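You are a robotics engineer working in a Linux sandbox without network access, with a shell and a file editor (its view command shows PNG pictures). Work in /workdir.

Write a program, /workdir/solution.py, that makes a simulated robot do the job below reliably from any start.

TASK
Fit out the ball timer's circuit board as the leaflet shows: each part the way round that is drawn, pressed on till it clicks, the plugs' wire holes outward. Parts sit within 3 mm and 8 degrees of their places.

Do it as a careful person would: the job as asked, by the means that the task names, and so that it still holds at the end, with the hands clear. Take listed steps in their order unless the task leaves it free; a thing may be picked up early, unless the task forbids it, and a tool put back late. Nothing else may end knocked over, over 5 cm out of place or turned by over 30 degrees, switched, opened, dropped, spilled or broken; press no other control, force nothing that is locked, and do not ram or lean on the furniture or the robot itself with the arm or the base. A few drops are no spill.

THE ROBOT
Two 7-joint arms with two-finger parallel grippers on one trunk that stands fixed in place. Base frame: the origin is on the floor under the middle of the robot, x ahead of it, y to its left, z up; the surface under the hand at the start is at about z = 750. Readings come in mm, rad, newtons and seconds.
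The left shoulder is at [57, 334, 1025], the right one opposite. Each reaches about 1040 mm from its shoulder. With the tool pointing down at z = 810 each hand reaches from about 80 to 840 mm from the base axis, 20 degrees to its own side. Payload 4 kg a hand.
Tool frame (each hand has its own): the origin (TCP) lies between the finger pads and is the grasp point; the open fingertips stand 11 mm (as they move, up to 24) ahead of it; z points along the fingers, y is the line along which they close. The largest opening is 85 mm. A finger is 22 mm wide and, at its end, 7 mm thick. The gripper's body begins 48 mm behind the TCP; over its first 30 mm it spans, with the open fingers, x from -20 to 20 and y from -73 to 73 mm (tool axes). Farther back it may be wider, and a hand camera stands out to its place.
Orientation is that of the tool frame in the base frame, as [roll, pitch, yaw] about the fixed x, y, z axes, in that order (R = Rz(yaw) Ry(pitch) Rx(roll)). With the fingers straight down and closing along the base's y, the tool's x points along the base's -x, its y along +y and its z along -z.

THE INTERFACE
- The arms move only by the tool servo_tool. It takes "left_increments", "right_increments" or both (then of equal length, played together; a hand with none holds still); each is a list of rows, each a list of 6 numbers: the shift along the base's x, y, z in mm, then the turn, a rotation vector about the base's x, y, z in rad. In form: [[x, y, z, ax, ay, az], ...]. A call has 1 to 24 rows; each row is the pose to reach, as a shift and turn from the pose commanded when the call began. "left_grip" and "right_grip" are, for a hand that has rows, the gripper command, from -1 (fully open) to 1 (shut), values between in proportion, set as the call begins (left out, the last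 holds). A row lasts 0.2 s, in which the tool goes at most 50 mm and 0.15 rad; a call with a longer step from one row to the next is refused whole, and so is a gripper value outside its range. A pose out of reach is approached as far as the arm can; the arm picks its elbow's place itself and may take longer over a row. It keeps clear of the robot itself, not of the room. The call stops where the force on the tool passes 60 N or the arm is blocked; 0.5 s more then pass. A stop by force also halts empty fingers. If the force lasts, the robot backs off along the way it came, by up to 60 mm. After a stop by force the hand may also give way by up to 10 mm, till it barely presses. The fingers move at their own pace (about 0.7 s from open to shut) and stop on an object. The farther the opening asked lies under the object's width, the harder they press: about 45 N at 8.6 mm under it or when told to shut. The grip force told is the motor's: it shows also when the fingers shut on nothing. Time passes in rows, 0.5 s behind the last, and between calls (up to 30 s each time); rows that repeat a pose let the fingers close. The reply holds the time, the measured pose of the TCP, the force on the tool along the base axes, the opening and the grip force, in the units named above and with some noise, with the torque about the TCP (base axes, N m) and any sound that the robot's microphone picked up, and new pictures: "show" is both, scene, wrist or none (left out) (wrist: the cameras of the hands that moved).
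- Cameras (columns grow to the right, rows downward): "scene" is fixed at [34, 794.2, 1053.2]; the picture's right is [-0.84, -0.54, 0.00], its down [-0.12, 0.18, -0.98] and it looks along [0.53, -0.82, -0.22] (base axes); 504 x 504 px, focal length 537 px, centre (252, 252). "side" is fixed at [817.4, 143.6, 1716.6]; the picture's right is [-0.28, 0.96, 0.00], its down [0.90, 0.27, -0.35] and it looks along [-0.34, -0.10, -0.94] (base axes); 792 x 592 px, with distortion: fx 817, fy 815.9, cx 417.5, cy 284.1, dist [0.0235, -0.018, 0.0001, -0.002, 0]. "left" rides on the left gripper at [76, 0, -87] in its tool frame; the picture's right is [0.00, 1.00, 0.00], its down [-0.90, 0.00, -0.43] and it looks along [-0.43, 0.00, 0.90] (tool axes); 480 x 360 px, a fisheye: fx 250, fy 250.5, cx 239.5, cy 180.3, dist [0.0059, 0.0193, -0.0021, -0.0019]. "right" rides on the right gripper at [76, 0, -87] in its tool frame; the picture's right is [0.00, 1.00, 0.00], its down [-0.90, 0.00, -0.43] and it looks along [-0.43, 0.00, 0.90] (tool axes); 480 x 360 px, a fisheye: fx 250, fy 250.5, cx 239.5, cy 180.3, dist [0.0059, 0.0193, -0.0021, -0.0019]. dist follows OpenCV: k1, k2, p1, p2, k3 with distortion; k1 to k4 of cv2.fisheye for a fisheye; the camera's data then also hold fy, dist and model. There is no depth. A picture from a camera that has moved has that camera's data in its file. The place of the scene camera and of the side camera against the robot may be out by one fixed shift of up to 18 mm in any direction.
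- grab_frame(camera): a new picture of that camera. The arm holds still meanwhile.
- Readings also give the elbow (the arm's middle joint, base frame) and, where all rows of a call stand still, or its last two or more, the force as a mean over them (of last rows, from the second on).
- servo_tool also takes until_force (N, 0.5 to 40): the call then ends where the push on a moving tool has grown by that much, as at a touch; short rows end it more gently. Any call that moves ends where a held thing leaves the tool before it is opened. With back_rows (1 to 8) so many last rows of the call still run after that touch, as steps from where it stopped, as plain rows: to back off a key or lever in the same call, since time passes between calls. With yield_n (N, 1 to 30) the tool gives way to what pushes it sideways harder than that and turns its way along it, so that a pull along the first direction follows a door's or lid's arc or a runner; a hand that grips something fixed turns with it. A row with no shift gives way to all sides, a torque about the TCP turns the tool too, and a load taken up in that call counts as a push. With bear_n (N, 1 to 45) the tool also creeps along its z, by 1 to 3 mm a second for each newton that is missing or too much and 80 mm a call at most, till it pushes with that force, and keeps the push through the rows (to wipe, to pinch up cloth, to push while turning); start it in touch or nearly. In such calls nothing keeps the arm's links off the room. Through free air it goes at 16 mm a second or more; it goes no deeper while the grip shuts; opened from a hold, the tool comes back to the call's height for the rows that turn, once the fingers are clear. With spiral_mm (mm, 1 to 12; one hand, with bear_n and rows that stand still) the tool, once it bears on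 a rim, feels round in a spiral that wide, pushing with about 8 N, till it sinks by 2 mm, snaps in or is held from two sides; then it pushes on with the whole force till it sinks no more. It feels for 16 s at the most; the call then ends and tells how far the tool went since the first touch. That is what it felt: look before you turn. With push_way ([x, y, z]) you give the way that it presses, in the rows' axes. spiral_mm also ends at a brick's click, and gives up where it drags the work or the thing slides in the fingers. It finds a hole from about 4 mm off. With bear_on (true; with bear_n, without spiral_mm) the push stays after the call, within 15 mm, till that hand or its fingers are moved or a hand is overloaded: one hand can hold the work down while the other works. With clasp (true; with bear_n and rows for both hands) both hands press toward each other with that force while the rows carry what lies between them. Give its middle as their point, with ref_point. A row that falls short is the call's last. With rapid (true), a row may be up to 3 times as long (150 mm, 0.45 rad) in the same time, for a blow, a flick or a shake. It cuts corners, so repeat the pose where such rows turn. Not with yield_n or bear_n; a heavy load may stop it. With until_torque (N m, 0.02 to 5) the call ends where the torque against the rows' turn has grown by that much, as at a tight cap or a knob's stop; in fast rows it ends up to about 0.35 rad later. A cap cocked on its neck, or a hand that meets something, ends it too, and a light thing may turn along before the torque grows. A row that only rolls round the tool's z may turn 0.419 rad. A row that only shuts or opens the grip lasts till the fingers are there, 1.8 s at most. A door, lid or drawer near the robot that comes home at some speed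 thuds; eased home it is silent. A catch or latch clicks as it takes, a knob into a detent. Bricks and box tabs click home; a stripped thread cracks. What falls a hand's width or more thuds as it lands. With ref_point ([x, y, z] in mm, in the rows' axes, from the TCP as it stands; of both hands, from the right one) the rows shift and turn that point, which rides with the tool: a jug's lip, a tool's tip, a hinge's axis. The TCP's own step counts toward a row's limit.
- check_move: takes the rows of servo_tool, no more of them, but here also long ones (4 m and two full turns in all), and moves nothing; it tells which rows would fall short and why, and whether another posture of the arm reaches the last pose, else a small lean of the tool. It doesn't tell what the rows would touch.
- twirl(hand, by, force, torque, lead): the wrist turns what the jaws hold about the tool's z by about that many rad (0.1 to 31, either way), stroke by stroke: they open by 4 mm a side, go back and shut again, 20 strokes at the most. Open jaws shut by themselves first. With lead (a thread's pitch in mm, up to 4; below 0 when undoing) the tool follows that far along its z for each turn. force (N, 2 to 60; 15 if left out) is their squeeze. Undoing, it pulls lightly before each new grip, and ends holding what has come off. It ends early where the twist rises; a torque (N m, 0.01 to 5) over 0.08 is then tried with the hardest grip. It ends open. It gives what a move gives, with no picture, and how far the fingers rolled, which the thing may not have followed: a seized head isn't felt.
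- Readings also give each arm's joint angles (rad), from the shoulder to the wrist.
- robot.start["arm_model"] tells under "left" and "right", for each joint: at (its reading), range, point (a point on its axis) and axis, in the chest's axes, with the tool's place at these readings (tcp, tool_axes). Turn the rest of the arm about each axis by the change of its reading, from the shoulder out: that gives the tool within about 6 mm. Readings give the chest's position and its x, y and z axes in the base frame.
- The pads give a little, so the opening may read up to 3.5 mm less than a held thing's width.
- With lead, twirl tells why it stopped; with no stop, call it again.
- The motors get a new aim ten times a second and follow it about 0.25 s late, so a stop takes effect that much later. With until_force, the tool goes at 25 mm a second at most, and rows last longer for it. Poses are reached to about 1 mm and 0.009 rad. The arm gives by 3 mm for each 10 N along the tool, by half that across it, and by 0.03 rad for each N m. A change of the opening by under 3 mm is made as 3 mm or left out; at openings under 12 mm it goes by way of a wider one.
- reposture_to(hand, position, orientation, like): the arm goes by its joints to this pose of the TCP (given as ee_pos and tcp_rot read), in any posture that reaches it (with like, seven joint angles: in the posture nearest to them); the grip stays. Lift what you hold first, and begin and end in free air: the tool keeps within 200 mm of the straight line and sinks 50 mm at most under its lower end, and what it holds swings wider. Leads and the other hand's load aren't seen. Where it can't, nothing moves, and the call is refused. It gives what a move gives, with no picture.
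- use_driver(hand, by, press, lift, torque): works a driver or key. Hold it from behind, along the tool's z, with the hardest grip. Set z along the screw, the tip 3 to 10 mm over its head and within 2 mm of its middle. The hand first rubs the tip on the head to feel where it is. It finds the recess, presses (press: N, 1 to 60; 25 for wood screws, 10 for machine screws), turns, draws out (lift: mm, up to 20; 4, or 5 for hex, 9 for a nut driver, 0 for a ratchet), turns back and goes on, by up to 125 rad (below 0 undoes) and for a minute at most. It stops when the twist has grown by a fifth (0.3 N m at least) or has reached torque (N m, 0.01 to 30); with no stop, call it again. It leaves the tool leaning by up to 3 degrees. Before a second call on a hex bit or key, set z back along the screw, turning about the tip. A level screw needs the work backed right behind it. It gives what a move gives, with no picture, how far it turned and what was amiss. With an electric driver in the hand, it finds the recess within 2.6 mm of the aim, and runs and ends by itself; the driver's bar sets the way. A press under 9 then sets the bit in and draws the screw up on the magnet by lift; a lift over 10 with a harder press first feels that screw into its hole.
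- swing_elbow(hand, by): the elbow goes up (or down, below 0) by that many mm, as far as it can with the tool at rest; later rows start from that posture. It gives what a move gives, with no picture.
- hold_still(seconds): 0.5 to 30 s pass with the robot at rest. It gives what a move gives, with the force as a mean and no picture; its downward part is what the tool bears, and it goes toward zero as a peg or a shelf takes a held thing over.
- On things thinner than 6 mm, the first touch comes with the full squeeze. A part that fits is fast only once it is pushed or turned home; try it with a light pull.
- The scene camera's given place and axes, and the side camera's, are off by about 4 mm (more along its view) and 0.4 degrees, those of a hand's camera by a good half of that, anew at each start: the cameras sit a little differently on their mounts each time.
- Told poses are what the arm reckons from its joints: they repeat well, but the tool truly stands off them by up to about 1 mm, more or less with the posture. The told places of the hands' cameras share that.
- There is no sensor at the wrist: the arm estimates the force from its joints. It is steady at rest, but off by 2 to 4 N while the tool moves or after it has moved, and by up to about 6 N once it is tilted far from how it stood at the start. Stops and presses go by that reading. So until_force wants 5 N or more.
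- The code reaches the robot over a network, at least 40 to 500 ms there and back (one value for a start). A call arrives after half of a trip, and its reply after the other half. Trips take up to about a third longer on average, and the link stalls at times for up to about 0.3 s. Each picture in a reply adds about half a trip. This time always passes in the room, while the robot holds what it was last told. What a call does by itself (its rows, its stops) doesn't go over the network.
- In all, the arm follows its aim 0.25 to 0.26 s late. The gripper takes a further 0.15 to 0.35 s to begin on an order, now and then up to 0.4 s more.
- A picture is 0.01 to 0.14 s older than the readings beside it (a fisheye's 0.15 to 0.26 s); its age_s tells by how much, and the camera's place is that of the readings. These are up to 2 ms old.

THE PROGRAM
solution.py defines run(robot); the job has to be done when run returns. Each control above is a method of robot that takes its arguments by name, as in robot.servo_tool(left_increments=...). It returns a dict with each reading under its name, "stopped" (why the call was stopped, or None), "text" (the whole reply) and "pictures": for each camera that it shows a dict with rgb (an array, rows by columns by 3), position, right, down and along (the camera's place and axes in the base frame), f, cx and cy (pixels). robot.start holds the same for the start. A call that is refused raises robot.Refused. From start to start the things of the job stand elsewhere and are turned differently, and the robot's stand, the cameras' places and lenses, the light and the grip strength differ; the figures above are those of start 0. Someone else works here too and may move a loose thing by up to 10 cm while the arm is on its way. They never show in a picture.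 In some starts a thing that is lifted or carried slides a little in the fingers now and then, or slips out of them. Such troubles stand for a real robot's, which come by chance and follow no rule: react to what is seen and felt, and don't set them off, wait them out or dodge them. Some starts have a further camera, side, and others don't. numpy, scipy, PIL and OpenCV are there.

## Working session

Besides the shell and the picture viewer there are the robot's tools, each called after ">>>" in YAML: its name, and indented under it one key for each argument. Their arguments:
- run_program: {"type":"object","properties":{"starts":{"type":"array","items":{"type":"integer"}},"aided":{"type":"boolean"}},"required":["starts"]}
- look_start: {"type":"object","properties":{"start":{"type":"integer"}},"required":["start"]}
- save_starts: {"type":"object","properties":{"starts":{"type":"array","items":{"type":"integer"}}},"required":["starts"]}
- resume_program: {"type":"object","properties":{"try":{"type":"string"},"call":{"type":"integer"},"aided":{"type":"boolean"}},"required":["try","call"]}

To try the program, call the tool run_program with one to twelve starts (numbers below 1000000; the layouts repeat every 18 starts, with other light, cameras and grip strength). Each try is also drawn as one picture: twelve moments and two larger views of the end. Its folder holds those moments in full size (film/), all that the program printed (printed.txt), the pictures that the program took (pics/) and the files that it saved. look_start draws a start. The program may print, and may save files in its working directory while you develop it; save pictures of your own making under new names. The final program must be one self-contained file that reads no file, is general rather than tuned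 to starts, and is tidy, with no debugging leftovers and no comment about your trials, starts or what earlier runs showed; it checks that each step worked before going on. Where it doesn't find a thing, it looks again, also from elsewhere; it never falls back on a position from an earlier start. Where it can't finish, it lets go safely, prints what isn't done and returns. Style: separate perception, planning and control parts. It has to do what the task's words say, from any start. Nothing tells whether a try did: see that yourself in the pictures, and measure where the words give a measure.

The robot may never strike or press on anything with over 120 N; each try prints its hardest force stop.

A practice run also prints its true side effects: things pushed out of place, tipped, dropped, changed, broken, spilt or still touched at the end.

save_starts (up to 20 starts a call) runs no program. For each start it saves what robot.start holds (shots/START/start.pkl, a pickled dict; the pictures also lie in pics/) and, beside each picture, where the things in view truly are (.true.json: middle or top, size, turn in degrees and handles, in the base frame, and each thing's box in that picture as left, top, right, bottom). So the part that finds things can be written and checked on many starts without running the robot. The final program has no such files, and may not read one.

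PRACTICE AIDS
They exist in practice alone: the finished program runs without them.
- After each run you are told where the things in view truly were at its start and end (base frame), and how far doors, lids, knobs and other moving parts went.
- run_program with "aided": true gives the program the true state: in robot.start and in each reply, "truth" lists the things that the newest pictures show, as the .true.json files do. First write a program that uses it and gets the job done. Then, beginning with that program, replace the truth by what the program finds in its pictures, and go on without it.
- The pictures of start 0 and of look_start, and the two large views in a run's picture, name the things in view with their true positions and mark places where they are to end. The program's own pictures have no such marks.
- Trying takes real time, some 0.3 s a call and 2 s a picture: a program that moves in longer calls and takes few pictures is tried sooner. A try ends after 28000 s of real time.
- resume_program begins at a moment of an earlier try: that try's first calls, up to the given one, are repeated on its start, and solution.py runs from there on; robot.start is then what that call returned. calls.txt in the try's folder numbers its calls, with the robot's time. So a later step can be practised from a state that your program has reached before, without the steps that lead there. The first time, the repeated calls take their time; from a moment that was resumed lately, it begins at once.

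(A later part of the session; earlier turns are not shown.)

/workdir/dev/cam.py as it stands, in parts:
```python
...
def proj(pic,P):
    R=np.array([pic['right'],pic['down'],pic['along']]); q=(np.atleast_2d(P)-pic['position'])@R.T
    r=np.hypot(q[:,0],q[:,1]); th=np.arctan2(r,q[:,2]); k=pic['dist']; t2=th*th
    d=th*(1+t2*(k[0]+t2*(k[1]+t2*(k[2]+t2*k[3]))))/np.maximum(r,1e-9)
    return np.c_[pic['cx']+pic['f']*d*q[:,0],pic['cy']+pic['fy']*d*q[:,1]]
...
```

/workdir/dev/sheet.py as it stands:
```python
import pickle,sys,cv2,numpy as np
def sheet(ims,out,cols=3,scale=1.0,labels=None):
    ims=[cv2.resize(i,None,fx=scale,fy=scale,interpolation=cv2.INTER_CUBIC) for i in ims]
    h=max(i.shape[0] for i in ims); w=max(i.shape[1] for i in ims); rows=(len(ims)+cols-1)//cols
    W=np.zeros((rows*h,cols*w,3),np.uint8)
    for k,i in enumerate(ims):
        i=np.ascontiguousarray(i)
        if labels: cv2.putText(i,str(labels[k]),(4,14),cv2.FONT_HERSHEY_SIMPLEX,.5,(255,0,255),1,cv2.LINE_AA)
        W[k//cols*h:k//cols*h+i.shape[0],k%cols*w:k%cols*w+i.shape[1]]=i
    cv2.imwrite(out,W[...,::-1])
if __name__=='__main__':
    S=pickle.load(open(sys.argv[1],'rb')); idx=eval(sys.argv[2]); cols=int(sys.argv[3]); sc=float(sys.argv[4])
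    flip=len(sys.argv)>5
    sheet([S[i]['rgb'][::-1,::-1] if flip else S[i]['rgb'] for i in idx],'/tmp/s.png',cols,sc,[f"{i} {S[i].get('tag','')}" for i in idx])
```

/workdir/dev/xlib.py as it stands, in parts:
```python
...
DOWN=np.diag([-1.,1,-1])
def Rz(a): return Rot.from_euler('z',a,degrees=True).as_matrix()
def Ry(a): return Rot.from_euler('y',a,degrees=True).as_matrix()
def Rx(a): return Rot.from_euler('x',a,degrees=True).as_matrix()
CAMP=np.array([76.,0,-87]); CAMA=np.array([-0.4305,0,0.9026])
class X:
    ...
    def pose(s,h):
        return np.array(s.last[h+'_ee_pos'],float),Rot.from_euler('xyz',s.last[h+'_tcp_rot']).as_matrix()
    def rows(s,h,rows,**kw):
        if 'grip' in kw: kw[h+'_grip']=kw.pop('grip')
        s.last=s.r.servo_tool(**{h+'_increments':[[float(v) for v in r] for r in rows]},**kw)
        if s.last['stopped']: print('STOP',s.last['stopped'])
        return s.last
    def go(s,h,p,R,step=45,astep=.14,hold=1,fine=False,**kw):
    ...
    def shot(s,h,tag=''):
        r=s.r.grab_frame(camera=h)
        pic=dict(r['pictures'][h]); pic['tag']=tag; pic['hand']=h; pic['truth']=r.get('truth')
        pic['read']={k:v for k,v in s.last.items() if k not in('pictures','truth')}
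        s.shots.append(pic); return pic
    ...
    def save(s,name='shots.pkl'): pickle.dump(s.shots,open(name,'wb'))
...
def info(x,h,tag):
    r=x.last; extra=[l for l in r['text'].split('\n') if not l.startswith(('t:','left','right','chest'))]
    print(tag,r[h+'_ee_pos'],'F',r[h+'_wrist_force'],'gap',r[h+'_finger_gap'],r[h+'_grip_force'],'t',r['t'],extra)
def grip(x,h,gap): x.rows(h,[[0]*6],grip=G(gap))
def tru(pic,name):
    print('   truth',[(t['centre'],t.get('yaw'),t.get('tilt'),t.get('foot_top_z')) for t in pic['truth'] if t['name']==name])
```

>>> run_program:
  starts: [8]

```text
start 8: the program ran to its end; ended at 8 s after 8 calls; force stops 0; side effects: none; picture: runs/007_start8/film.png
truly, at the start (base frame, mm): display module middle [735.0, 78.0, 765.0], turned 55.0 degrees; controller module middle [640.0, -400.0, 764.0], turned 101.0 degrees; relay middle [672.0, -165.0, 765.0], turned -101.0 degrees; relay middle [696.0, -98.0, 765.0], turned -30.0 degrees; red lamp middle [732.0, 283.0, 756.0], turned -17.0 degrees; green lamp middle [684.0, -247.0, 763.0], turned 6.0 degrees; buzzer middle [788.0, 277.0, 756.0], turned 63.0 degrees; speed knob middle [650.0, 32.0, 765.0], turned -100.0 degrees; yellow button cap middle [654.0, -121.0, 762.0], turned 28.0 degrees; white button cap middle [678.0, 223.0, 762.0], turned -154.0 degrees; terminal plug middle [709.0, -410.0, 764.0], turned 96.0 degrees; terminal plug middle [762.0, -401.0, 764.0], turned -109.0 degrees; grey work board middle [740.0, -90.0, 753.0], turned -90.0 degrees; timer circuit board middle [790.0, -90.0, 770.0], turned -90.0 degrees
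truly, at the end (base frame, mm): display module middle [735.0, 78.0, 765.0], turned 55.0 degrees; controller module middle [640.0, -400.0, 764.0], turned 101.0 degrees; relay middle [672.0, -165.0, 765.0], turned -101.0 degrees; relay middle [696.0, -98.0, 765.0], turned -30.0 degrees; red lamp middle [732.0, 283.0, 756.0], turned -17.0 degrees; green lamp middle [684.0, -247.0, 763.0], turned 6.0 degrees; buzzer middle [788.0, 277.0, 756.0], turned 63.0 degrees; speed knob middle [650.0, 32.0, 765.0], turned -100.0 degrees; yellow button cap middle [654.0, -121.0, 762.0], turned 28.0 degrees; white button cap middle [678.0, 223.0, 762.0], turned -154.0 degrees; terminal plug middle [709.0, -410.0, 764.0], turned 96.0 degrees; terminal plug middle [762.0, -401.0, 764.0], turned -109.0 degrees; grey work board middle [740.0, -90.0, 753.0], turned -90.0 degrees; timer circuit board middle [790.0, -90.0, 770.0], turned -90.0 degrees
0.13022160530090332 {'stopped': None, 'text': 'every row is in reach', 'every row is in reach': '', 'pictures': {}}
0.5170767307281494 {'stopped': None, 'text': 'right hand would fall short: row 2, 3 (row 2: joint 4 at its end (1 is at the shoulder); short by 134.0 mm and 0.0 rad; another posture of the arm reaches the last pose)', 'right hand would fall short': 'row 2, 3 (row 2: joint 4 at its end (1 is at the shoulder); short by 134.0 mm and 0.0 rad; another posture of the arm reaches the last pose)', 'pictures': {}}
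1.1318016052246094 {'stopped': None, 'text': 'right hand would fall short: row 3, 4 (row 3: joint 6, 7 at its end (1 is at the shoulder); short by 2.0 mm and 0.768 rad; another posture of the arm reaches the last pose)', 'right hand would fall short': 'row 3, 4 (row 3: joint 6, 7 at its end (1 is at the shoulder); short by 2.0 mm and 0.768 rad; another posture of the arm reaches the last pose)', 'pictures': {}}
every row is in reach
every row is in reach
t: 7.7
left_ee_pos: [349.8, 559.8, 1050.1]
left_tcp_rot: [3.14, 0.0, 3.141]
left_wrist_force: [1.2, 0.0, 0.8]
left_ft_torque: [0.01, 0.13, -0.08]
left_finger_gap: 85.0
left_grip_force: 0.1
left_joint angles: [-1.613, 0.684, -1.667, 1.646, 0.681, 1.573, 3.061]
left_elbow: [36.9, 590.0, 1355.2]
right_ee_pos: [526.6, -131.3, 1003.7]
right_tcp_rot: [-3.135, -0.002, -0.859]
right_wrist_force: [-0.6, -1.5, 1.2]
right_ft_torque: [0.16, -0.05, -0.03]
right_finger_gap: 85.0
right_grip_force: 0.1
right_joint angles: [1.075, 0.829, 1.435, 1.361, -0.824, 1.609, -0.609]
right_elbow: [218.9, -58.9, 1304.1]
right joints allow a turn about the tool's z of: [2.618, -4.189]
chest position: [0.0, 0.0, 1025.0]
chest axes: [[1.0, 0.0, 0.0], [0.0, 1.0, 0.0], [0.0, 0.0, 1.0]]
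dict_keys(['stopped', 'text', 'taken', 'pictures'])
```

```bash
cd /workdir; python3 -c "
import pickle,numpy as np
from scipy.spatial.transform import Rotation as Rot
np.set_printoptions(suppress=True,precision=3,linewidth=160)
for s in (0,5):
  d=pickle.load(open(f'shots/{s}/start.pkl','rb'))
  for h in ('left','right'):
    m=d['arm_model'][h]; R=np.eye(3); t=np.zeros(3); A=[];P=[]
    for q,p,a in zip(m['at'],np.array(m['point']),np.array(m['axis'])):
        A.append(R@a); P.append(R@p+t); r=Rot.from_rotvec(-q*a/np.linalg.norm(a)).as_matrix(); t=t+R@(p-r@p); R=R@r
    print(h,np.c_[A,P],R@m['tcp']+t,R@np.array(m['tool_axes']).T,sep='\n')
" | head -48; python3 - <<'EOF'
import sys; sys.path.insert(0,'/workdir')
from dev.cam import *
import PIL.Image as I
ims=[np.array(I.open(f'/workdir/shots/{s}/pics/000_scene.png'))[:260,:] for s in (0,5,13)]
ims=[ims[0][0:180,110:340]]
im=np.array(I.open('/workdir/shots/0/pics/000_scene.png'))[0:180,110:340]
im2=np.array(I.open('/workdir/runs/004_start0/film/'+sorted(__import__('os').listdir('/workdir/runs/004_start0/film'))[11]))[:,:,:3]
print(im2.shape, sorted(__import__('os').listdir('/workdir/runs/004_start0/film')))
sheet([im,im2[130:310,150:380]],'/tmp/s.png',2,4)
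EOF
```

```text
left
[[   0.       0.      -1.      60.     330.    -128.4  ]
 [  -0.       1.       0.      59.957  335.36     0.   ]
 [  -0.       0.       1.      59.948  341.76   210.405]
 [  -0.       1.       0.      59.922  335.409  420.783]
 [   0.       0.       1.      59.968  329.011  629.255]
 [  -0.       1.      -0.      59.989  328.858  735.221]
 [   0.      -0.       1.      60.087  328.706  902.621]]
[  60.159  328.786 1044.721]
[[-1.  0.  0.]
 [-0. -1. -0.]
 [ 0. -0.  1.]]
right
[[   0.       0.       1.      60.    -330.    -128.4  ]
 [   0.       1.       0.      60.017 -335.337    0.   ]
 [   0.       0.      -1.      60.012 -341.725  210.419]
 [   0.       1.      -0.      59.956 -335.399  420.768]
 [   0.      -0.      -1.      59.925 -328.987  629.204]
 [   0.       1.       0.      59.973 -328.788  735.098]
 [   0.       0.      -1.      59.905 -328.589  902.498]]
[  59.95  -328.551 1044.598]
[[-1. -0. -0.]
 [ 0. -1. -0.]
 [-0. -0.  1.]]
left
[[   0.       0.      -1.      60.     330.    -128.4  ]
 [  -0.       1.       0.      59.969  335.376   -0.   ]
 [   0.       0.       1.      60.031  341.751  210.394]
 [  -0.       1.      -0.      60.065  335.368  420.812]
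 [  -0.       0.       1.      60.11   329.043  629.241]
 [  -0.       1.      -0.      60.102  328.821  735.141]
 [  -0.       0.       1.      60.125  328.635  902.641]]
[  60.1    328.596 1044.641]
[[-1.  0. -0.]
 [-0. -1.  0.]
 [-0.  0.  1.]]
right
[[   0.       0.       1.      60.    -330.    -128.4  ]
 [  -0.       1.       0.      59.996 -335.346   -0.   ]
 [   0.       0.      -1.      60.016 -341.767  210.373]
 [  -0.       1.       0.      59.987 -335.337  420.779]
 [   0.       0.      -1.      59.978 -329.017  629.23 ]
 [  -0.       1.       0.      59.999 -328.852  735.168]
 [   0.       0.      -1.      59.989 -328.633  902.668]]
[  59.998 -328.554 1044.669]
[[-1.  0. -0.]
 [-0. -1. -0.]
 [-0. -0.  1.]]
(400, 640, 3) ['00_0s.png', '01_12s.png', '02_18s.png', '03_31s.png', '04_44s.png', '05_50s.png', '06_66s.png', '07_71s.png', '08_84s.png', '09_96s.png', '10_103s.png', '11_110s.png']
```

View /tmp/s.png

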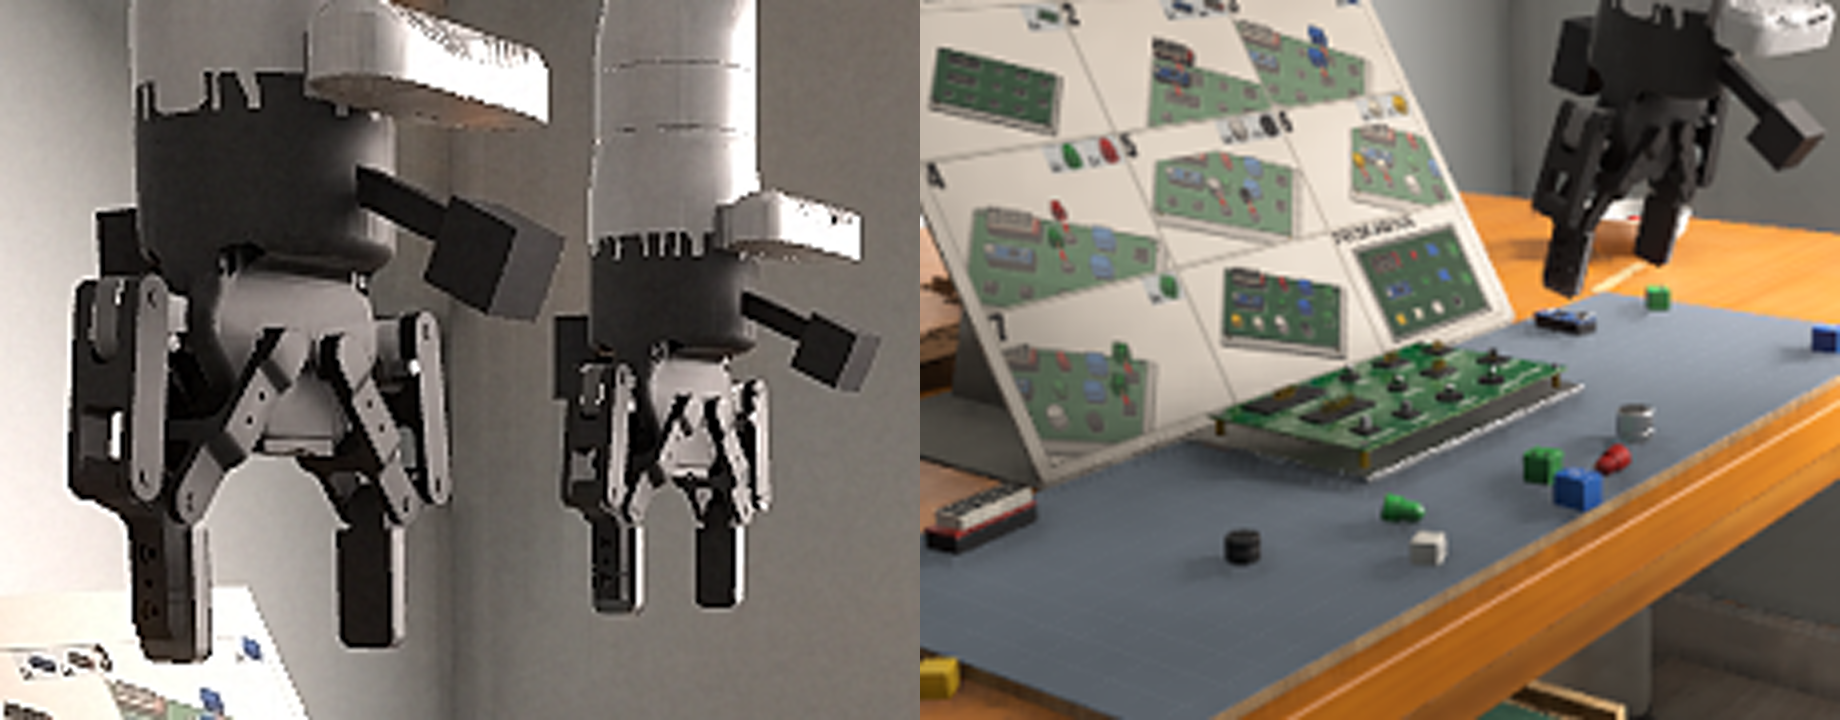

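```bash
cd /workdir; cat > dev/kin.py <<'EOF'
class ArmModel:
    """Closed-form kinematics of one arm, with the elbow's swivel as the free choice."""

    SWIVELS = np.radians(np.arange(-30, 61, 10))

    def __init__(self, model, chest_position, chest_axes):
        rot, shift, axes, points = np.eye(3), np.zeros(3), [], []
        for angle, point, axis in zip(model["at"], np.array(model["point"]), np.array(model["axis"])):
            axes.append(rot @ axis)
            points.append(rot @ point + shift)
            back = Rotation.from_rotvec(-angle * unit(axis)).as_matrix()
            shift, rot = shift + rot @ (point - back @ point), rot @ back
        self.signs = np.sign(np.sum(axes, axis=1))
        self.limits = np.array(model["range"])
        self.tool_zero = rot @ np.array(model["tool_axes"]).T
        self.upper, self.fore = points[3][2] - points[1][2], points[5][2] - points[3][2]
        self.hand = (rot @ model["tcp"] + shift)[2] - points[5][2]
        self.chest = np.array(chest_axes).T
        self.shoulder = chest_position + self.chest @ [points[0][0], points[0][1], points[1][2]]
        self.side = np.sign(points[0][1])

    def forward(self, joints):
        """The tool's pose at these joint angles."""
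        rot, place = self.chest, self.shoulder
        lengths = (0, self.upper, 0, self.fore, 0, self.hand, 0)
        for k, angle in enumerate(self.signs * joints):
            rot = rot @ turn(Y if k % 2 else Z, angle)
            place = place + lengths[k] * rot[:, 2]
        return Pose(rot @ self.tool_zero, place)

    def postures(self, tool):
        """Joint angles for each swivel, and how much room each leaves to limits and singular postures."""
        reach = self.chest.T @ (tool.p - self.hand * tool.R[:, 2] - self.shoulder)
        length = np.linalg.norm(reach)
        slack = self.upper + self.fore - length
        if slack <= 0 or length < 250:
            return None, np.full(len(self.SWIVELS), -1.0)
        along = reach / length
        up = unit(Z - along[2] * along)
        out = self.side * cross(up, along)
        ahead = (length ** 2 + self.upper ** 2 - self.fore ** 2) / (2 * length)
        swing = np.outer(np.cos(self.SWIVELS), up) + np.outer(np.sin(self.SWIVELS), out)
        elbow = ahead * along + np.sqrt(self.upper ** 2 - ahead ** 2) * swing
        first, second = elbow / self.upper, (reach - elbow) / self.fore
        wanted = self.chest.T @ tool.R @ self.tool_zero.T
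        links = [np.broadcast_to(v, first.shape) for v in (Z, first, second, wanted[:, 2])]
        hinges = [np.cross(a, b) for a, b in zip(links, links[1:])]
        hinges = [np.broadcast_to(Y, first.shape), *hinges, np.broadcast_to(wanted[:, 1], first.shape)]
        joints = np.empty((len(first), 7))
        for k in range(4):
            a, b = hinges[k], hinges[k + 1]
            joints[:, 2 * k] = np.arctan2((np.cross(a, b) * links[k]).sum(1), (a * b).sum(1))
        for k in range(3):
            joints[:, 2 * k + 1] = np.arccos(np.clip((links[k] * links[k + 1]).sum(1), -1, 1))
        joints *= self.signs
        room = np.minimum(joints - self.limits[:, 0], self.limits[:, 1] - joints)
        room[:, 3] = min(slack / 60, room[0, 3])
        room[:, 5] = np.minimum(room[:, 5], joints[:, 5] - 0.15)
        return joints, room.min(1)

    def solve(self, tool):
        """The most comfortable joint angles for a pose and their room; under 0 is out of reach."""
        joints, room = self.postures(tool)
        if joints is None:
            return None, -1.0
        best = np.argmax(np.minimum(room, 0.5) - 0.25 * np.abs(self.SWIVELS - 0.2))
        return joints[best], room[best]
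EOF
cat > dev/geom.py <<'EOF'
import itertools
from dataclasses import dataclass, field

import cv2
import numpy as np
from scipy.spatial import ConvexHull
from scipy.spatial.transform import Rotation

X, Y, Z = np.eye(3)


def unit(v):
    return v / np.maximum(np.linalg.norm(v, axis=-1, keepdims=True), 1e-12)


def cross(a, b):
    return np.array([a[1] * b[2] - a[2] * b[1], a[2] * b[0] - a[0] * b[2], a[0] * b[1] - a[1] * b[0]])


def spin(rotvec):
    return cv2.Rodrigues(np.asarray(rotvec, float))[0]


def turn(axis, angle):
    return spin(axis * angle)


def rotvec(rot):
    return Rotation.from_matrix(rot).as_rotvec()


def angle_between(a, b):
    return float(np.arccos(np.clip(a @ b, -1, 1)))


@dataclass(frozen=True, eq=False)
class Pose:
    R: np.ndarray
    p: np.ndarray

    def __matmul__(self, other):
        return Pose(self.R @ other.R, self.R @ other.p + self.p)

    def apply(self, points):
        return np.asarray(points) @ self.R.T + self.p

    def inverse(self):
        return Pose(self.R.T, -self.R.T @ self.p)

    def shifted(self, by):
        return Pose(self.R, self.p + by)


EOF
cat > dev/x2.py <<'EOF'

class X2(X_):
    def __init__(s,robot):
        super().__init__(robot)
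        st=robot.start
        s.arm={h:ArmModel(st['arm_model'][h],np.array(st['chest position']),st['chest axes']) for h in ('left','right')}
    def jump(s,h,p,R):
        q,room=s.arm[h].solve(Pose(R,np.array(p,float)))
        if q is None: print('UNREACHABLE',p); return False
        t=s.last['t']; q0=np.array(s.last[h+'_joint angles'])
        path=np.array([s.arm[h].forward(q0+(q-q0)*k).p for k in np.linspace(0,1,9)])
        try:
            s.last=s.r.reposture_to(hand=h,position=[float(v) for v in p],orientation=[float(v) for v in Rot.from_matrix(R).as_euler('xyz')],like=[float(v) for v in q])
        except s.r.Refused as e:
            print('REFUSED',e); return False
        print('jump room %.2f dt %.1f'%(room,s.last['t']-t),'dq',np.round(np.array(s.last[h+'_joint angles'])-q,2),'err',s.pose(h)[0]-p,'minz %.0f'%(path[:,2].min()-min(path[0,2],path[-1,2])),s.last['stopped'])
        return True
EOF
cat > dev/mk.sh <<'EOF'
#!/bin/bash
cd /workdir
(sed 's/^class X:/class X_:/' dev/xlib.py; cat dev/geom.py dev/kin.py dev/x2.py dev/$1) > solution.py
EOF
chmod +x dev/mk.sh
cat > dev/e7.py <<'EOF'
def run(robot):
    x=X2(robot)
    x.jump('left',[480,150,950],Rz(180)@DOWN)
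    R=Rz(90)@Ry(-55)@DOWN
    def view(tag):
        x.shot('right',tag); x.shots[-1]['other']=x.pose('left')
    c=np.array([480,150,1010])-R@CAMA*290
    x.jump('right',c-R@CAMP,R); view('side open')
    grip(x,'left',20); view('side 20')
    x.jump('left',[480,150,950],Rz(90)@DOWN); view('front 20')
    grip(x,'left',50); view('front 50')
    x.save()
EOF
dev/mk.sh e7.py; python3 -c "
import pickle
from solution import *
d=pickle.load(open('shots/0/start.pkl','rb'))
for h in ('left','right'):
    a=ArmModel(d['arm_model'][h],np.array(d['chest position']),d['chest axes']); P=a.forward(np.array(d[h+'_joint angles'])); print(P.p,d[h+'_ee_pos'],P.R)
    J,room=a.postures(P); print(J,room,d[h+'_joint angles']); print([a.forward(j).p-P.p for j in J[:2]], a.forward(J[0]).R)
import time;t=time.time()
for i in range(1000): a.solve(P)
print(time.time()-t)
"
```

```text
[ 483.1   273.08 1014.4 ] [470.4, 272.3, 1020.9] [[-1. -0.  0.]
 [-0.  1.  0.]
 [-0.  0. -1.]]
[[ 0.84  0.48  1.08  1.59 -0.43  1.33 -2.85]
 [ 0.7   0.4   0.81  1.59 -0.3   1.28 -2.98]
 [ 0.46  0.34  0.45  1.59 -0.15  1.25 -3.13]
 [ 0.13  0.31 -0.    1.59  0.    1.24  3.01]
 [-0.19  0.34 -0.45  1.59  0.15  1.25  2.86]
 [-0.43  0.4  -0.81  1.59  0.3   1.28  2.71]
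 [-0.57  0.48 -1.08  1.59  0.44  1.33  2.58]
 [-0.65  0.58 -1.29  1.59  0.56  1.4   2.45]
 [-0.69  0.68 -1.45  1.59  0.68  1.48  2.34]
 [-0.69  0.79 -1.6   1.59  0.79  1.58  2.23]] [ 0.21  0.07 -0.07  0.05  0.2   0.34  0.48  0.6   0.56  0.46] [-0.632, 0.548, -1.225, 1.587, 0.524, 1.379, 2.492]
[array([-0.03, -0.01,  0.  ]), array([-0.03, -0.01,  0.  ])] [[-1. -0.  0.]
 [-0.  1.  0.]
 [-0.  0. -1.]]
[ 542.02  -83.37 1018.71] [536.8, -84.1, 1022.1] [[-1.  0. -0.]
 [ 0.  1. -0.]
 [ 0. -0. -1.]]
[[ 0.85  0.67  0.77  1.14 -0.45  1.49  2.98]
 [ 0.75  0.63  0.54  1.14 -0.3   1.45  2.88]
 [ 0.62  0.59  0.27  1.14 -0.15  1.43  2.77]
 [ 0.47  0.58  0.    1.14  0.    1.42  2.67]
 [ 0.33  0.59 -0.27  1.14  0.15  1.43  2.56]
 [ 0.2   0.63 -0.54  1.14  0.31  1.45  2.45]
 [ 0.1   0.67 -0.77  1.14  0.45  1.49  2.35]
 [ 0.02  0.74 -0.99  1.14  0.6   1.55  2.26]
 [-0.04  0.81 -1.18  1.14  0.73  1.61  2.17]
 [-0.07  0.88 -1.36  1.14  0.86  1.69  2.1 ]] [0.08 0.18 0.28 0.39 0.5  0.59 0.55 0.5  0.43 0.35] [0.223, 0.618, -0.49, 1.141, 0.279, 1.447, 2.47]
[array([ 0.06, -0.01,  0.  ]), array([ 0.06, -0.01,  0.  ])] [[-1.  0. -0.]
 [ 0.  1. -0.]
 [ 0. -0. -1.]]
0.18640780448913574
```

>>> run_program:
  starts: [0]
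  aided: true

```text
start 0: the program ran to its end; ended at 30 s after 9 calls; force stops 0; side effects: none; picture: runs/008_start0/film.png
truly, at the start (base frame, mm): display module middle [688.0, 306.0, 765.0], turned 96.0 degrees; controller module middle [674.0, -167.0, 764.0], turned -12.0 degrees; relay middle [475.0, 122.0, 765.0], turned 175.0 degrees; relay middle [496.0, -212.0, 765.0], turned 3.0 degrees; red lamp middle [486.0, 75.0, 763.0], turned 31.0 degrees; green lamp middle [532.0, 187.0, 763.0], turned -94.0 degrees; buzzer middle [563.0, 263.0, 763.0], turned 162.0 degrees; speed knob middle [506.0, 17.0, 765.0], turned -92.0 degrees; yellow button cap middle [579.0, 413.0, 755.0], turned 38.0 degrees; white button cap middle [492.0, 219.0, 762.0], turned -159.0 degrees; terminal plug middle [510.0, 101.0, 764.0], turned -83.0 degrees; terminal plug middle [652.0, -254.0, 764.0], turned 42.0 degrees; grey work board middle [590.0, 60.0, 753.0], turned -90.0 degrees; timer circuit board middle [640.0, 60.0, 770.0], turned -90.0 degrees; ball timer leaflet middle [822.0, 30.0, 883.0], turned -90.0 degrees; craft stick middle [745.0, -350.0, 751.0], turned -78.0 degrees
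truly, at the end (base frame, mm): display module middle [688.0, 306.0, 765.0], turned 96.0 degrees; controller module middle [674.0, -167.0, 764.0], turned -12.0 degrees; relay middle [475.0, 122.0, 765.0], turned 175.0 degrees; relay middle [496.0, -212.0, 765.0], turned 3.0 degrees; red lamp middle [486.0, 75.0, 763.0], turned 31.0 degrees; green lamp middle [532.0, 187.0, 763.0], turned -94.0 degrees; buzzer middle [563.0, 263.0, 763.0], turned 162.0 degrees; speed knob middle [506.0, 17.0, 765.0], turned -92.0 degrees; yellow button cap middle [579.0, 413.0, 755.0], turned 38.0 degrees; white button cap middle [492.0, 219.0, 762.0], turned -159.0 degrees; terminal plug middle [510.0, 101.0, 764.0], turned -83.0 degrees; terminal plug middle [652.0, -254.0, 764.0], turned 42.0 degrees; grey work board middle [590.0, 60.0, 753.0], turned -90.0 degrees; timer circuit board middle [640.0, 60.0, 770.0], turned -90.0 degrees; ball timer leaflet middle [822.0, 30.0, 883.0], turned -90.0 degrees
jump room 0.91 dt 9.5 dq [ 0.02  0.01  0.03 -0.01 -0.01 -0.01  0.01] err [ 0.1 -0.3  0. ] minz 0 None
jump room 0.78 dt 11.5 dq [ 0.02  0.01  0.03 -0.01 -0.    0.01  0.01] err [-0.7   0.07  0.08] minz -8 None
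jump room 0.91 dt 5.4 dq [-0.    0.01 -0.01 -0.01  0.01 -0.01 -0.01] err [-0.2 -0.5  0.4] minz 0 None
```

```bash
cd /workdir; python3 - <<'EOF'
from dev.cam import *
S=pickle.load(open('runs/008_start0/shots.pkl','rb'))
ims=[]
for p in S:
    o,R=p['other']; k=0 if p['tag'].startswith('side') else 1
    a=np.arange(-110,110,.5); z=np.arange(-200,40,.5)
    P=o+a[None,:,None]*R[:,k]+z[:,None,None]*R[:,2]
    if k==1: P=P+ (15 if (p['position']-o)@R[:,0]>0 else -15)*R[:,0]
    uv=proj(p,P.reshape(-1,3)).reshape(len(z),len(a),2).astype(np.float32)
    im=cv2.remap(p['rgb'],uv[...,0],uv[...,1],cv2.INTER_CUBIC); im=(255*(im/255.)**.6).astype(np.uint8)
    im=cv2.resize(im,None,fx=2,fy=2)
    for v in range(-100,101,20): cv2.line(im,((v+110)*4,0),((v+110)*4,960),(255,0,0),1); cv2.putText(im,str(v),((v+110)*4,950),0,.5,(255,0,0),1)
    for v in range(-180,41,20): cv2.line(im,(0,(v+200)*4),(880,(v+200)*4),(255,0,0),1); cv2.putText(im,str(v),(0,(v+200)*4),0,.5,(255,0,0),1)
    ims.append(im)
sheet([ims[1],ims[2]],'/tmp/s.png',2,1)
EOF
```

```text
(no output)
```

View /tmp/s.png

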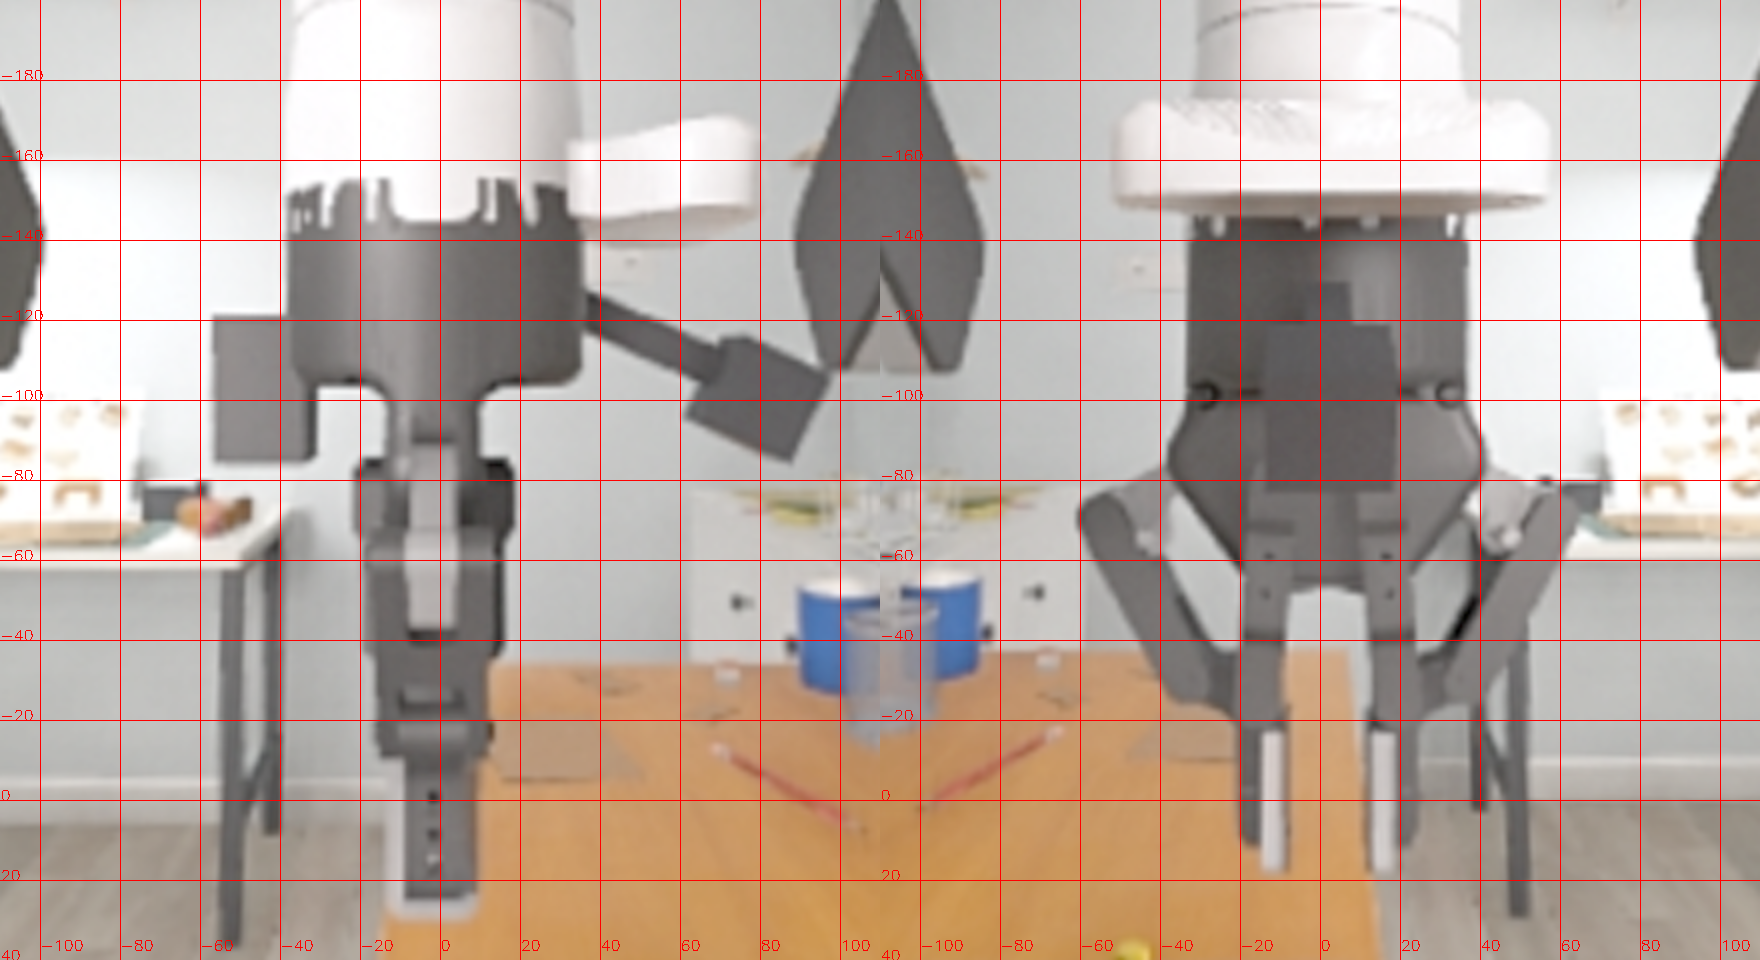

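```bash
cd /workdir; cat >> dev/x2.py <<'EOF'
    def touch(s,h,d,n=10):
        s.rows(h,[[*(np.array(d)*k/n),0,0,0] for k in range(1,n+1)],until_force=5); return s.last['stopped']
def tool_at(R,corner):
    """pose whose lowest fingertip corner is at `corner`"""
    sg=-np.sign(R[2,0]) if abs(R[2,0])>1e-6 else 0
    return np.array(corner)-R@[11*sg,0,23.7]
EOF
cat > dev/e8.py <<'EOF'
def run(robot):
    x=X2(robot); h='right'
    x.jump('left',[350,560,1050],Rz(-90)@DOWN)
    d=Rz(86)@X
    R=Rz(86+180)@DOWN
    c=np.array([486,75,757.])-2*d
    grip(x,h,24)
    x.jump(h,c+[0,0,90],R); x.go(h,c+[0,0,25.3],R,fine=True); x.shot(h,'pre'); grip(x,h,0); info(x,h,'grip')
    x.go(h,c+[0,0,90],R); tru(x.shot(h,'held'),'red lamp')
    c=np.array([560,-200,757.]); R=Rz(90)@DOWN; d=Rz(-90)@X
    x.jump(h,c+[0,0,90],R); x.go(h,c+[0,0,25.5],R,fine=True); info(x,h,'down'); grip(x,h,24); x.go(h,c+[0,0,90],R); tru(x.shot(h,'laid'),'red lamp')
    mid=c+2*d
    # slanted pick from the dome side, camera on top
    R=Rx(58)@Rz(-90)@DOWN; print(R)
    p=tool_at(R,mid+d*1.0+[0,0,1.0])
    x.jump(h,p+[0,0,80],R); x.go(h,p+[0,0,6],R,fine=True); x.touch(h,[0,0,-10]); info(x,h,'touch'); print('plan',p)
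    x.rows(h,[[0,0,.8,0,0,0]]*2); x.shot(h,'pre2'); grip(x,h,0); info(x,h,'grip')
    x.go(h,x.pose(h)[0]+[0,0,80],R); tru(x.shot(h,'held2'),'red lamp')
    R2=Rx(-98)@R
    p=tool_at(R2,[560,-200,758.])
    x.jump(h,p+[0,0,80],R2); tru(x.shot(h,'turned'),'red lamp')
    x.go(h,p+[0,0,8],R2,fine=True); x.touch(h,[0,0,-12]); info(x,h,'touch'); print('plan',p); tru(x.shot(h,'down'),'red lamp')
    grip(x,h,26); tru(x.shot(h,'let'),'red lamp')
    x.go(h,x.pose(h)[0]-50*R2[:,2],R2); tru(x.shot(h,'away'),'red lamp')
    x.save()
EOF
dev/mk.sh e8.py
```

```text
(no output)
```

>>> run_program:
  starts: [0]
  aided: true

```text
start 0: the program ran to its end; ended at 75 s after 34 calls; force stops 0; side effects: none; picture: runs/009_start0/film.png
truly, at the start (base frame, mm): display module middle [688.0, 306.0, 765.0], turned 96.0 degrees; controller module middle [674.0, -167.0, 764.0], turned -12.0 degrees; relay middle [475.0, 122.0, 765.0], turned 175.0 degrees; relay middle [496.0, -212.0, 765.0], turned 3.0 degrees; red lamp middle [486.0, 75.0, 763.0], turned 31.0 degrees; green lamp middle [532.0, 187.0, 763.0], turned -94.0 degrees; buzzer middle [563.0, 263.0, 763.0], turned 162.0 degrees; speed knob middle [506.0, 17.0, 765.0], turned -92.0 degrees; yellow button cap middle [579.0, 413.0, 755.0], turned 38.0 degrees; white button cap middle [492.0, 219.0, 762.0], turned -159.0 degrees; terminal plug middle [510.0, 101.0, 764.0], turned -83.0 degrees; terminal plug middle [652.0, -254.0, 764.0], turned 42.0 degrees; grey work board middle [590.0, 60.0, 753.0], turned -90.0 degrees; timer circuit board middle [640.0, 60.0, 770.0], turned -90.0 degrees; ball timer leaflet middle [822.0, 30.0, 883.0], turned -90.0 degrees; craft stick middle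 [745.0, -350.0, 751.0], turned -78.0 degrees
truly, at the end (base frame, mm): display module middle [688.0, 306.0, 765.0], turned 96.0 degrees; controller module middle [674.0, -167.0, 764.0], turned -12.0 degrees; relay middle [475.0, 122.0, 765.0], turned 175.0 degrees; relay middle [496.0, -212.0, 765.0], turned 3.0 degrees; red lamp middle [561.0, -210.0, 767.0], turned 105.0 degrees; green lamp middle [532.0, 187.0, 763.0], turned -94.0 degrees; buzzer middle [563.0, 263.0, 763.0], turned 162.0 degrees; speed knob middle [506.0, 17.0, 765.0], turned -92.0 degrees; yellow button cap middle [579.0, 413.0, 755.0], turned 38.0 degrees; white button cap middle [492.0, 219.0, 762.0], turned -159.0 degrees; terminal plug middle [510.0, 101.0, 764.0], turned -83.0 degrees; terminal plug middle [652.0, -254.0, 764.0], turned 42.0 degrees; grey work board middle [590.0, 60.0, 753.0], turned -90.0 degrees; timer circuit board middle [640.0, 60.0, 770.0], turned -90.0 degrees; craft stick middle [745.0, -350.0, 751.0], turned -78.0 degrees; ball timer leaflet middle [822.0, 30.0, 883.0], turned -90.0 degrees
jump room 0.72 dt 10.9 dq [ 0.05  0.01  0.06 -0.02 -0.   -0.    0.01] err [ 0.4 -0.1  0.2] minz 0 None
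jump room 0.93 dt 6.1 dq [-0.    0.01  0.01 -0.01 -0.01  0.    0.01] err [-0.26 -0.4   0.  ] minz 0 None
grip [486.5, 73.3, 782.3] F [0.5, 0.3, -1.6] gap 12.7 45.0 t 22.5 []
   truth [([486.0, 75.0, 829.0], 21.0, 99, [820.0, 839.0])]
jump room 0.78 dt 8.4 dq [-0.01  0.01 -0.01 -0.01  0.01 -0.    0.  ] err [ 0.  -0.1 -0.2] minz 0 None
down [559.9, -199.8, 782.7] F [0.5, 1.9, -1.5] gap 12.7 44.9 t 34.4 []
   truth [([560.0, -200.0, 763.0], -140.0, 104, [753.0, 773.0])]
[[-0.    1.    0.  ]
 [ 0.53  0.    0.85]
 [ 0.85  0.   -0.53]]
jump room 0.63 dt 13.6 dq [-0.02  0.01 -0.04 -0.    0.02 -0.02 -0.01] err [-0.2   0.17  0.31] minz -25 None
STOP stopped in row 10 (right hand): the force on the tool changed by as much as was asked; the commanded pose now lies on the row's line, as far along as the tool got
touch [560.5, -216.7, 779.1] F [-0.8, -0.8, 1.2] gap 24.5 0.3 t 55.8 ["stopped in row 10 (right hand): the force on the tool changed by as much as was asked; the commanded pose now lies on the row's line, as far along as the tool got"]
plan [ 560.   -217.27  779.89]
grip [560.4, -216.7, 780.0] F [-1.1, -0.1, 0.9] gap 12.5 44.8 t 58.3 []
   truth [([560.0, -200.0, 844.0], -141.0, 103, [834.0, 853.0])]
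jump room 0.52 dt 7.3 dq [ 0.01  0.    0.03  0.   -0.02 -0.02  0.02] err [ 0.    0.19 -0.53] minz -60 None
   truth [([560.0, -211.0, 848.0], 105.0, 6, [838.0, 859.0])]
STOP stopped in row 10 (right hand): the force on the tool changed by as much as was asked; the commanded pose now lies on the row's line, as far along as the tool got
touch [560.8, -193.2, 782.8] F [1.1, 3.3, -2.0] gap 12.0 45.2 t 72.0 ["stopped in row 10 (right hand): the force on the tool changed by as much as was asked; the commanded pose now lies on the row's line, as far along as the tool got"]
plan [ 560.   -193.19  783.23]
   truth [([561.0, -211.0, 769.0], 105.0, 5, [758.0, 779.0])]
   truth [([561.0, -210.0, 767.0], 105.0, 0, [757.0, 777.0])]
   truth [([561.0, -210.0, 767.0], 105.0, 0, [757.0, 777.0])]
```

```bash
cd /workdir; python3 dev/sheet.py $(ls -d runs/*|tail -1)/shots.pkl "range(9)" 3 1.2 f
```

```text
(no output)
```

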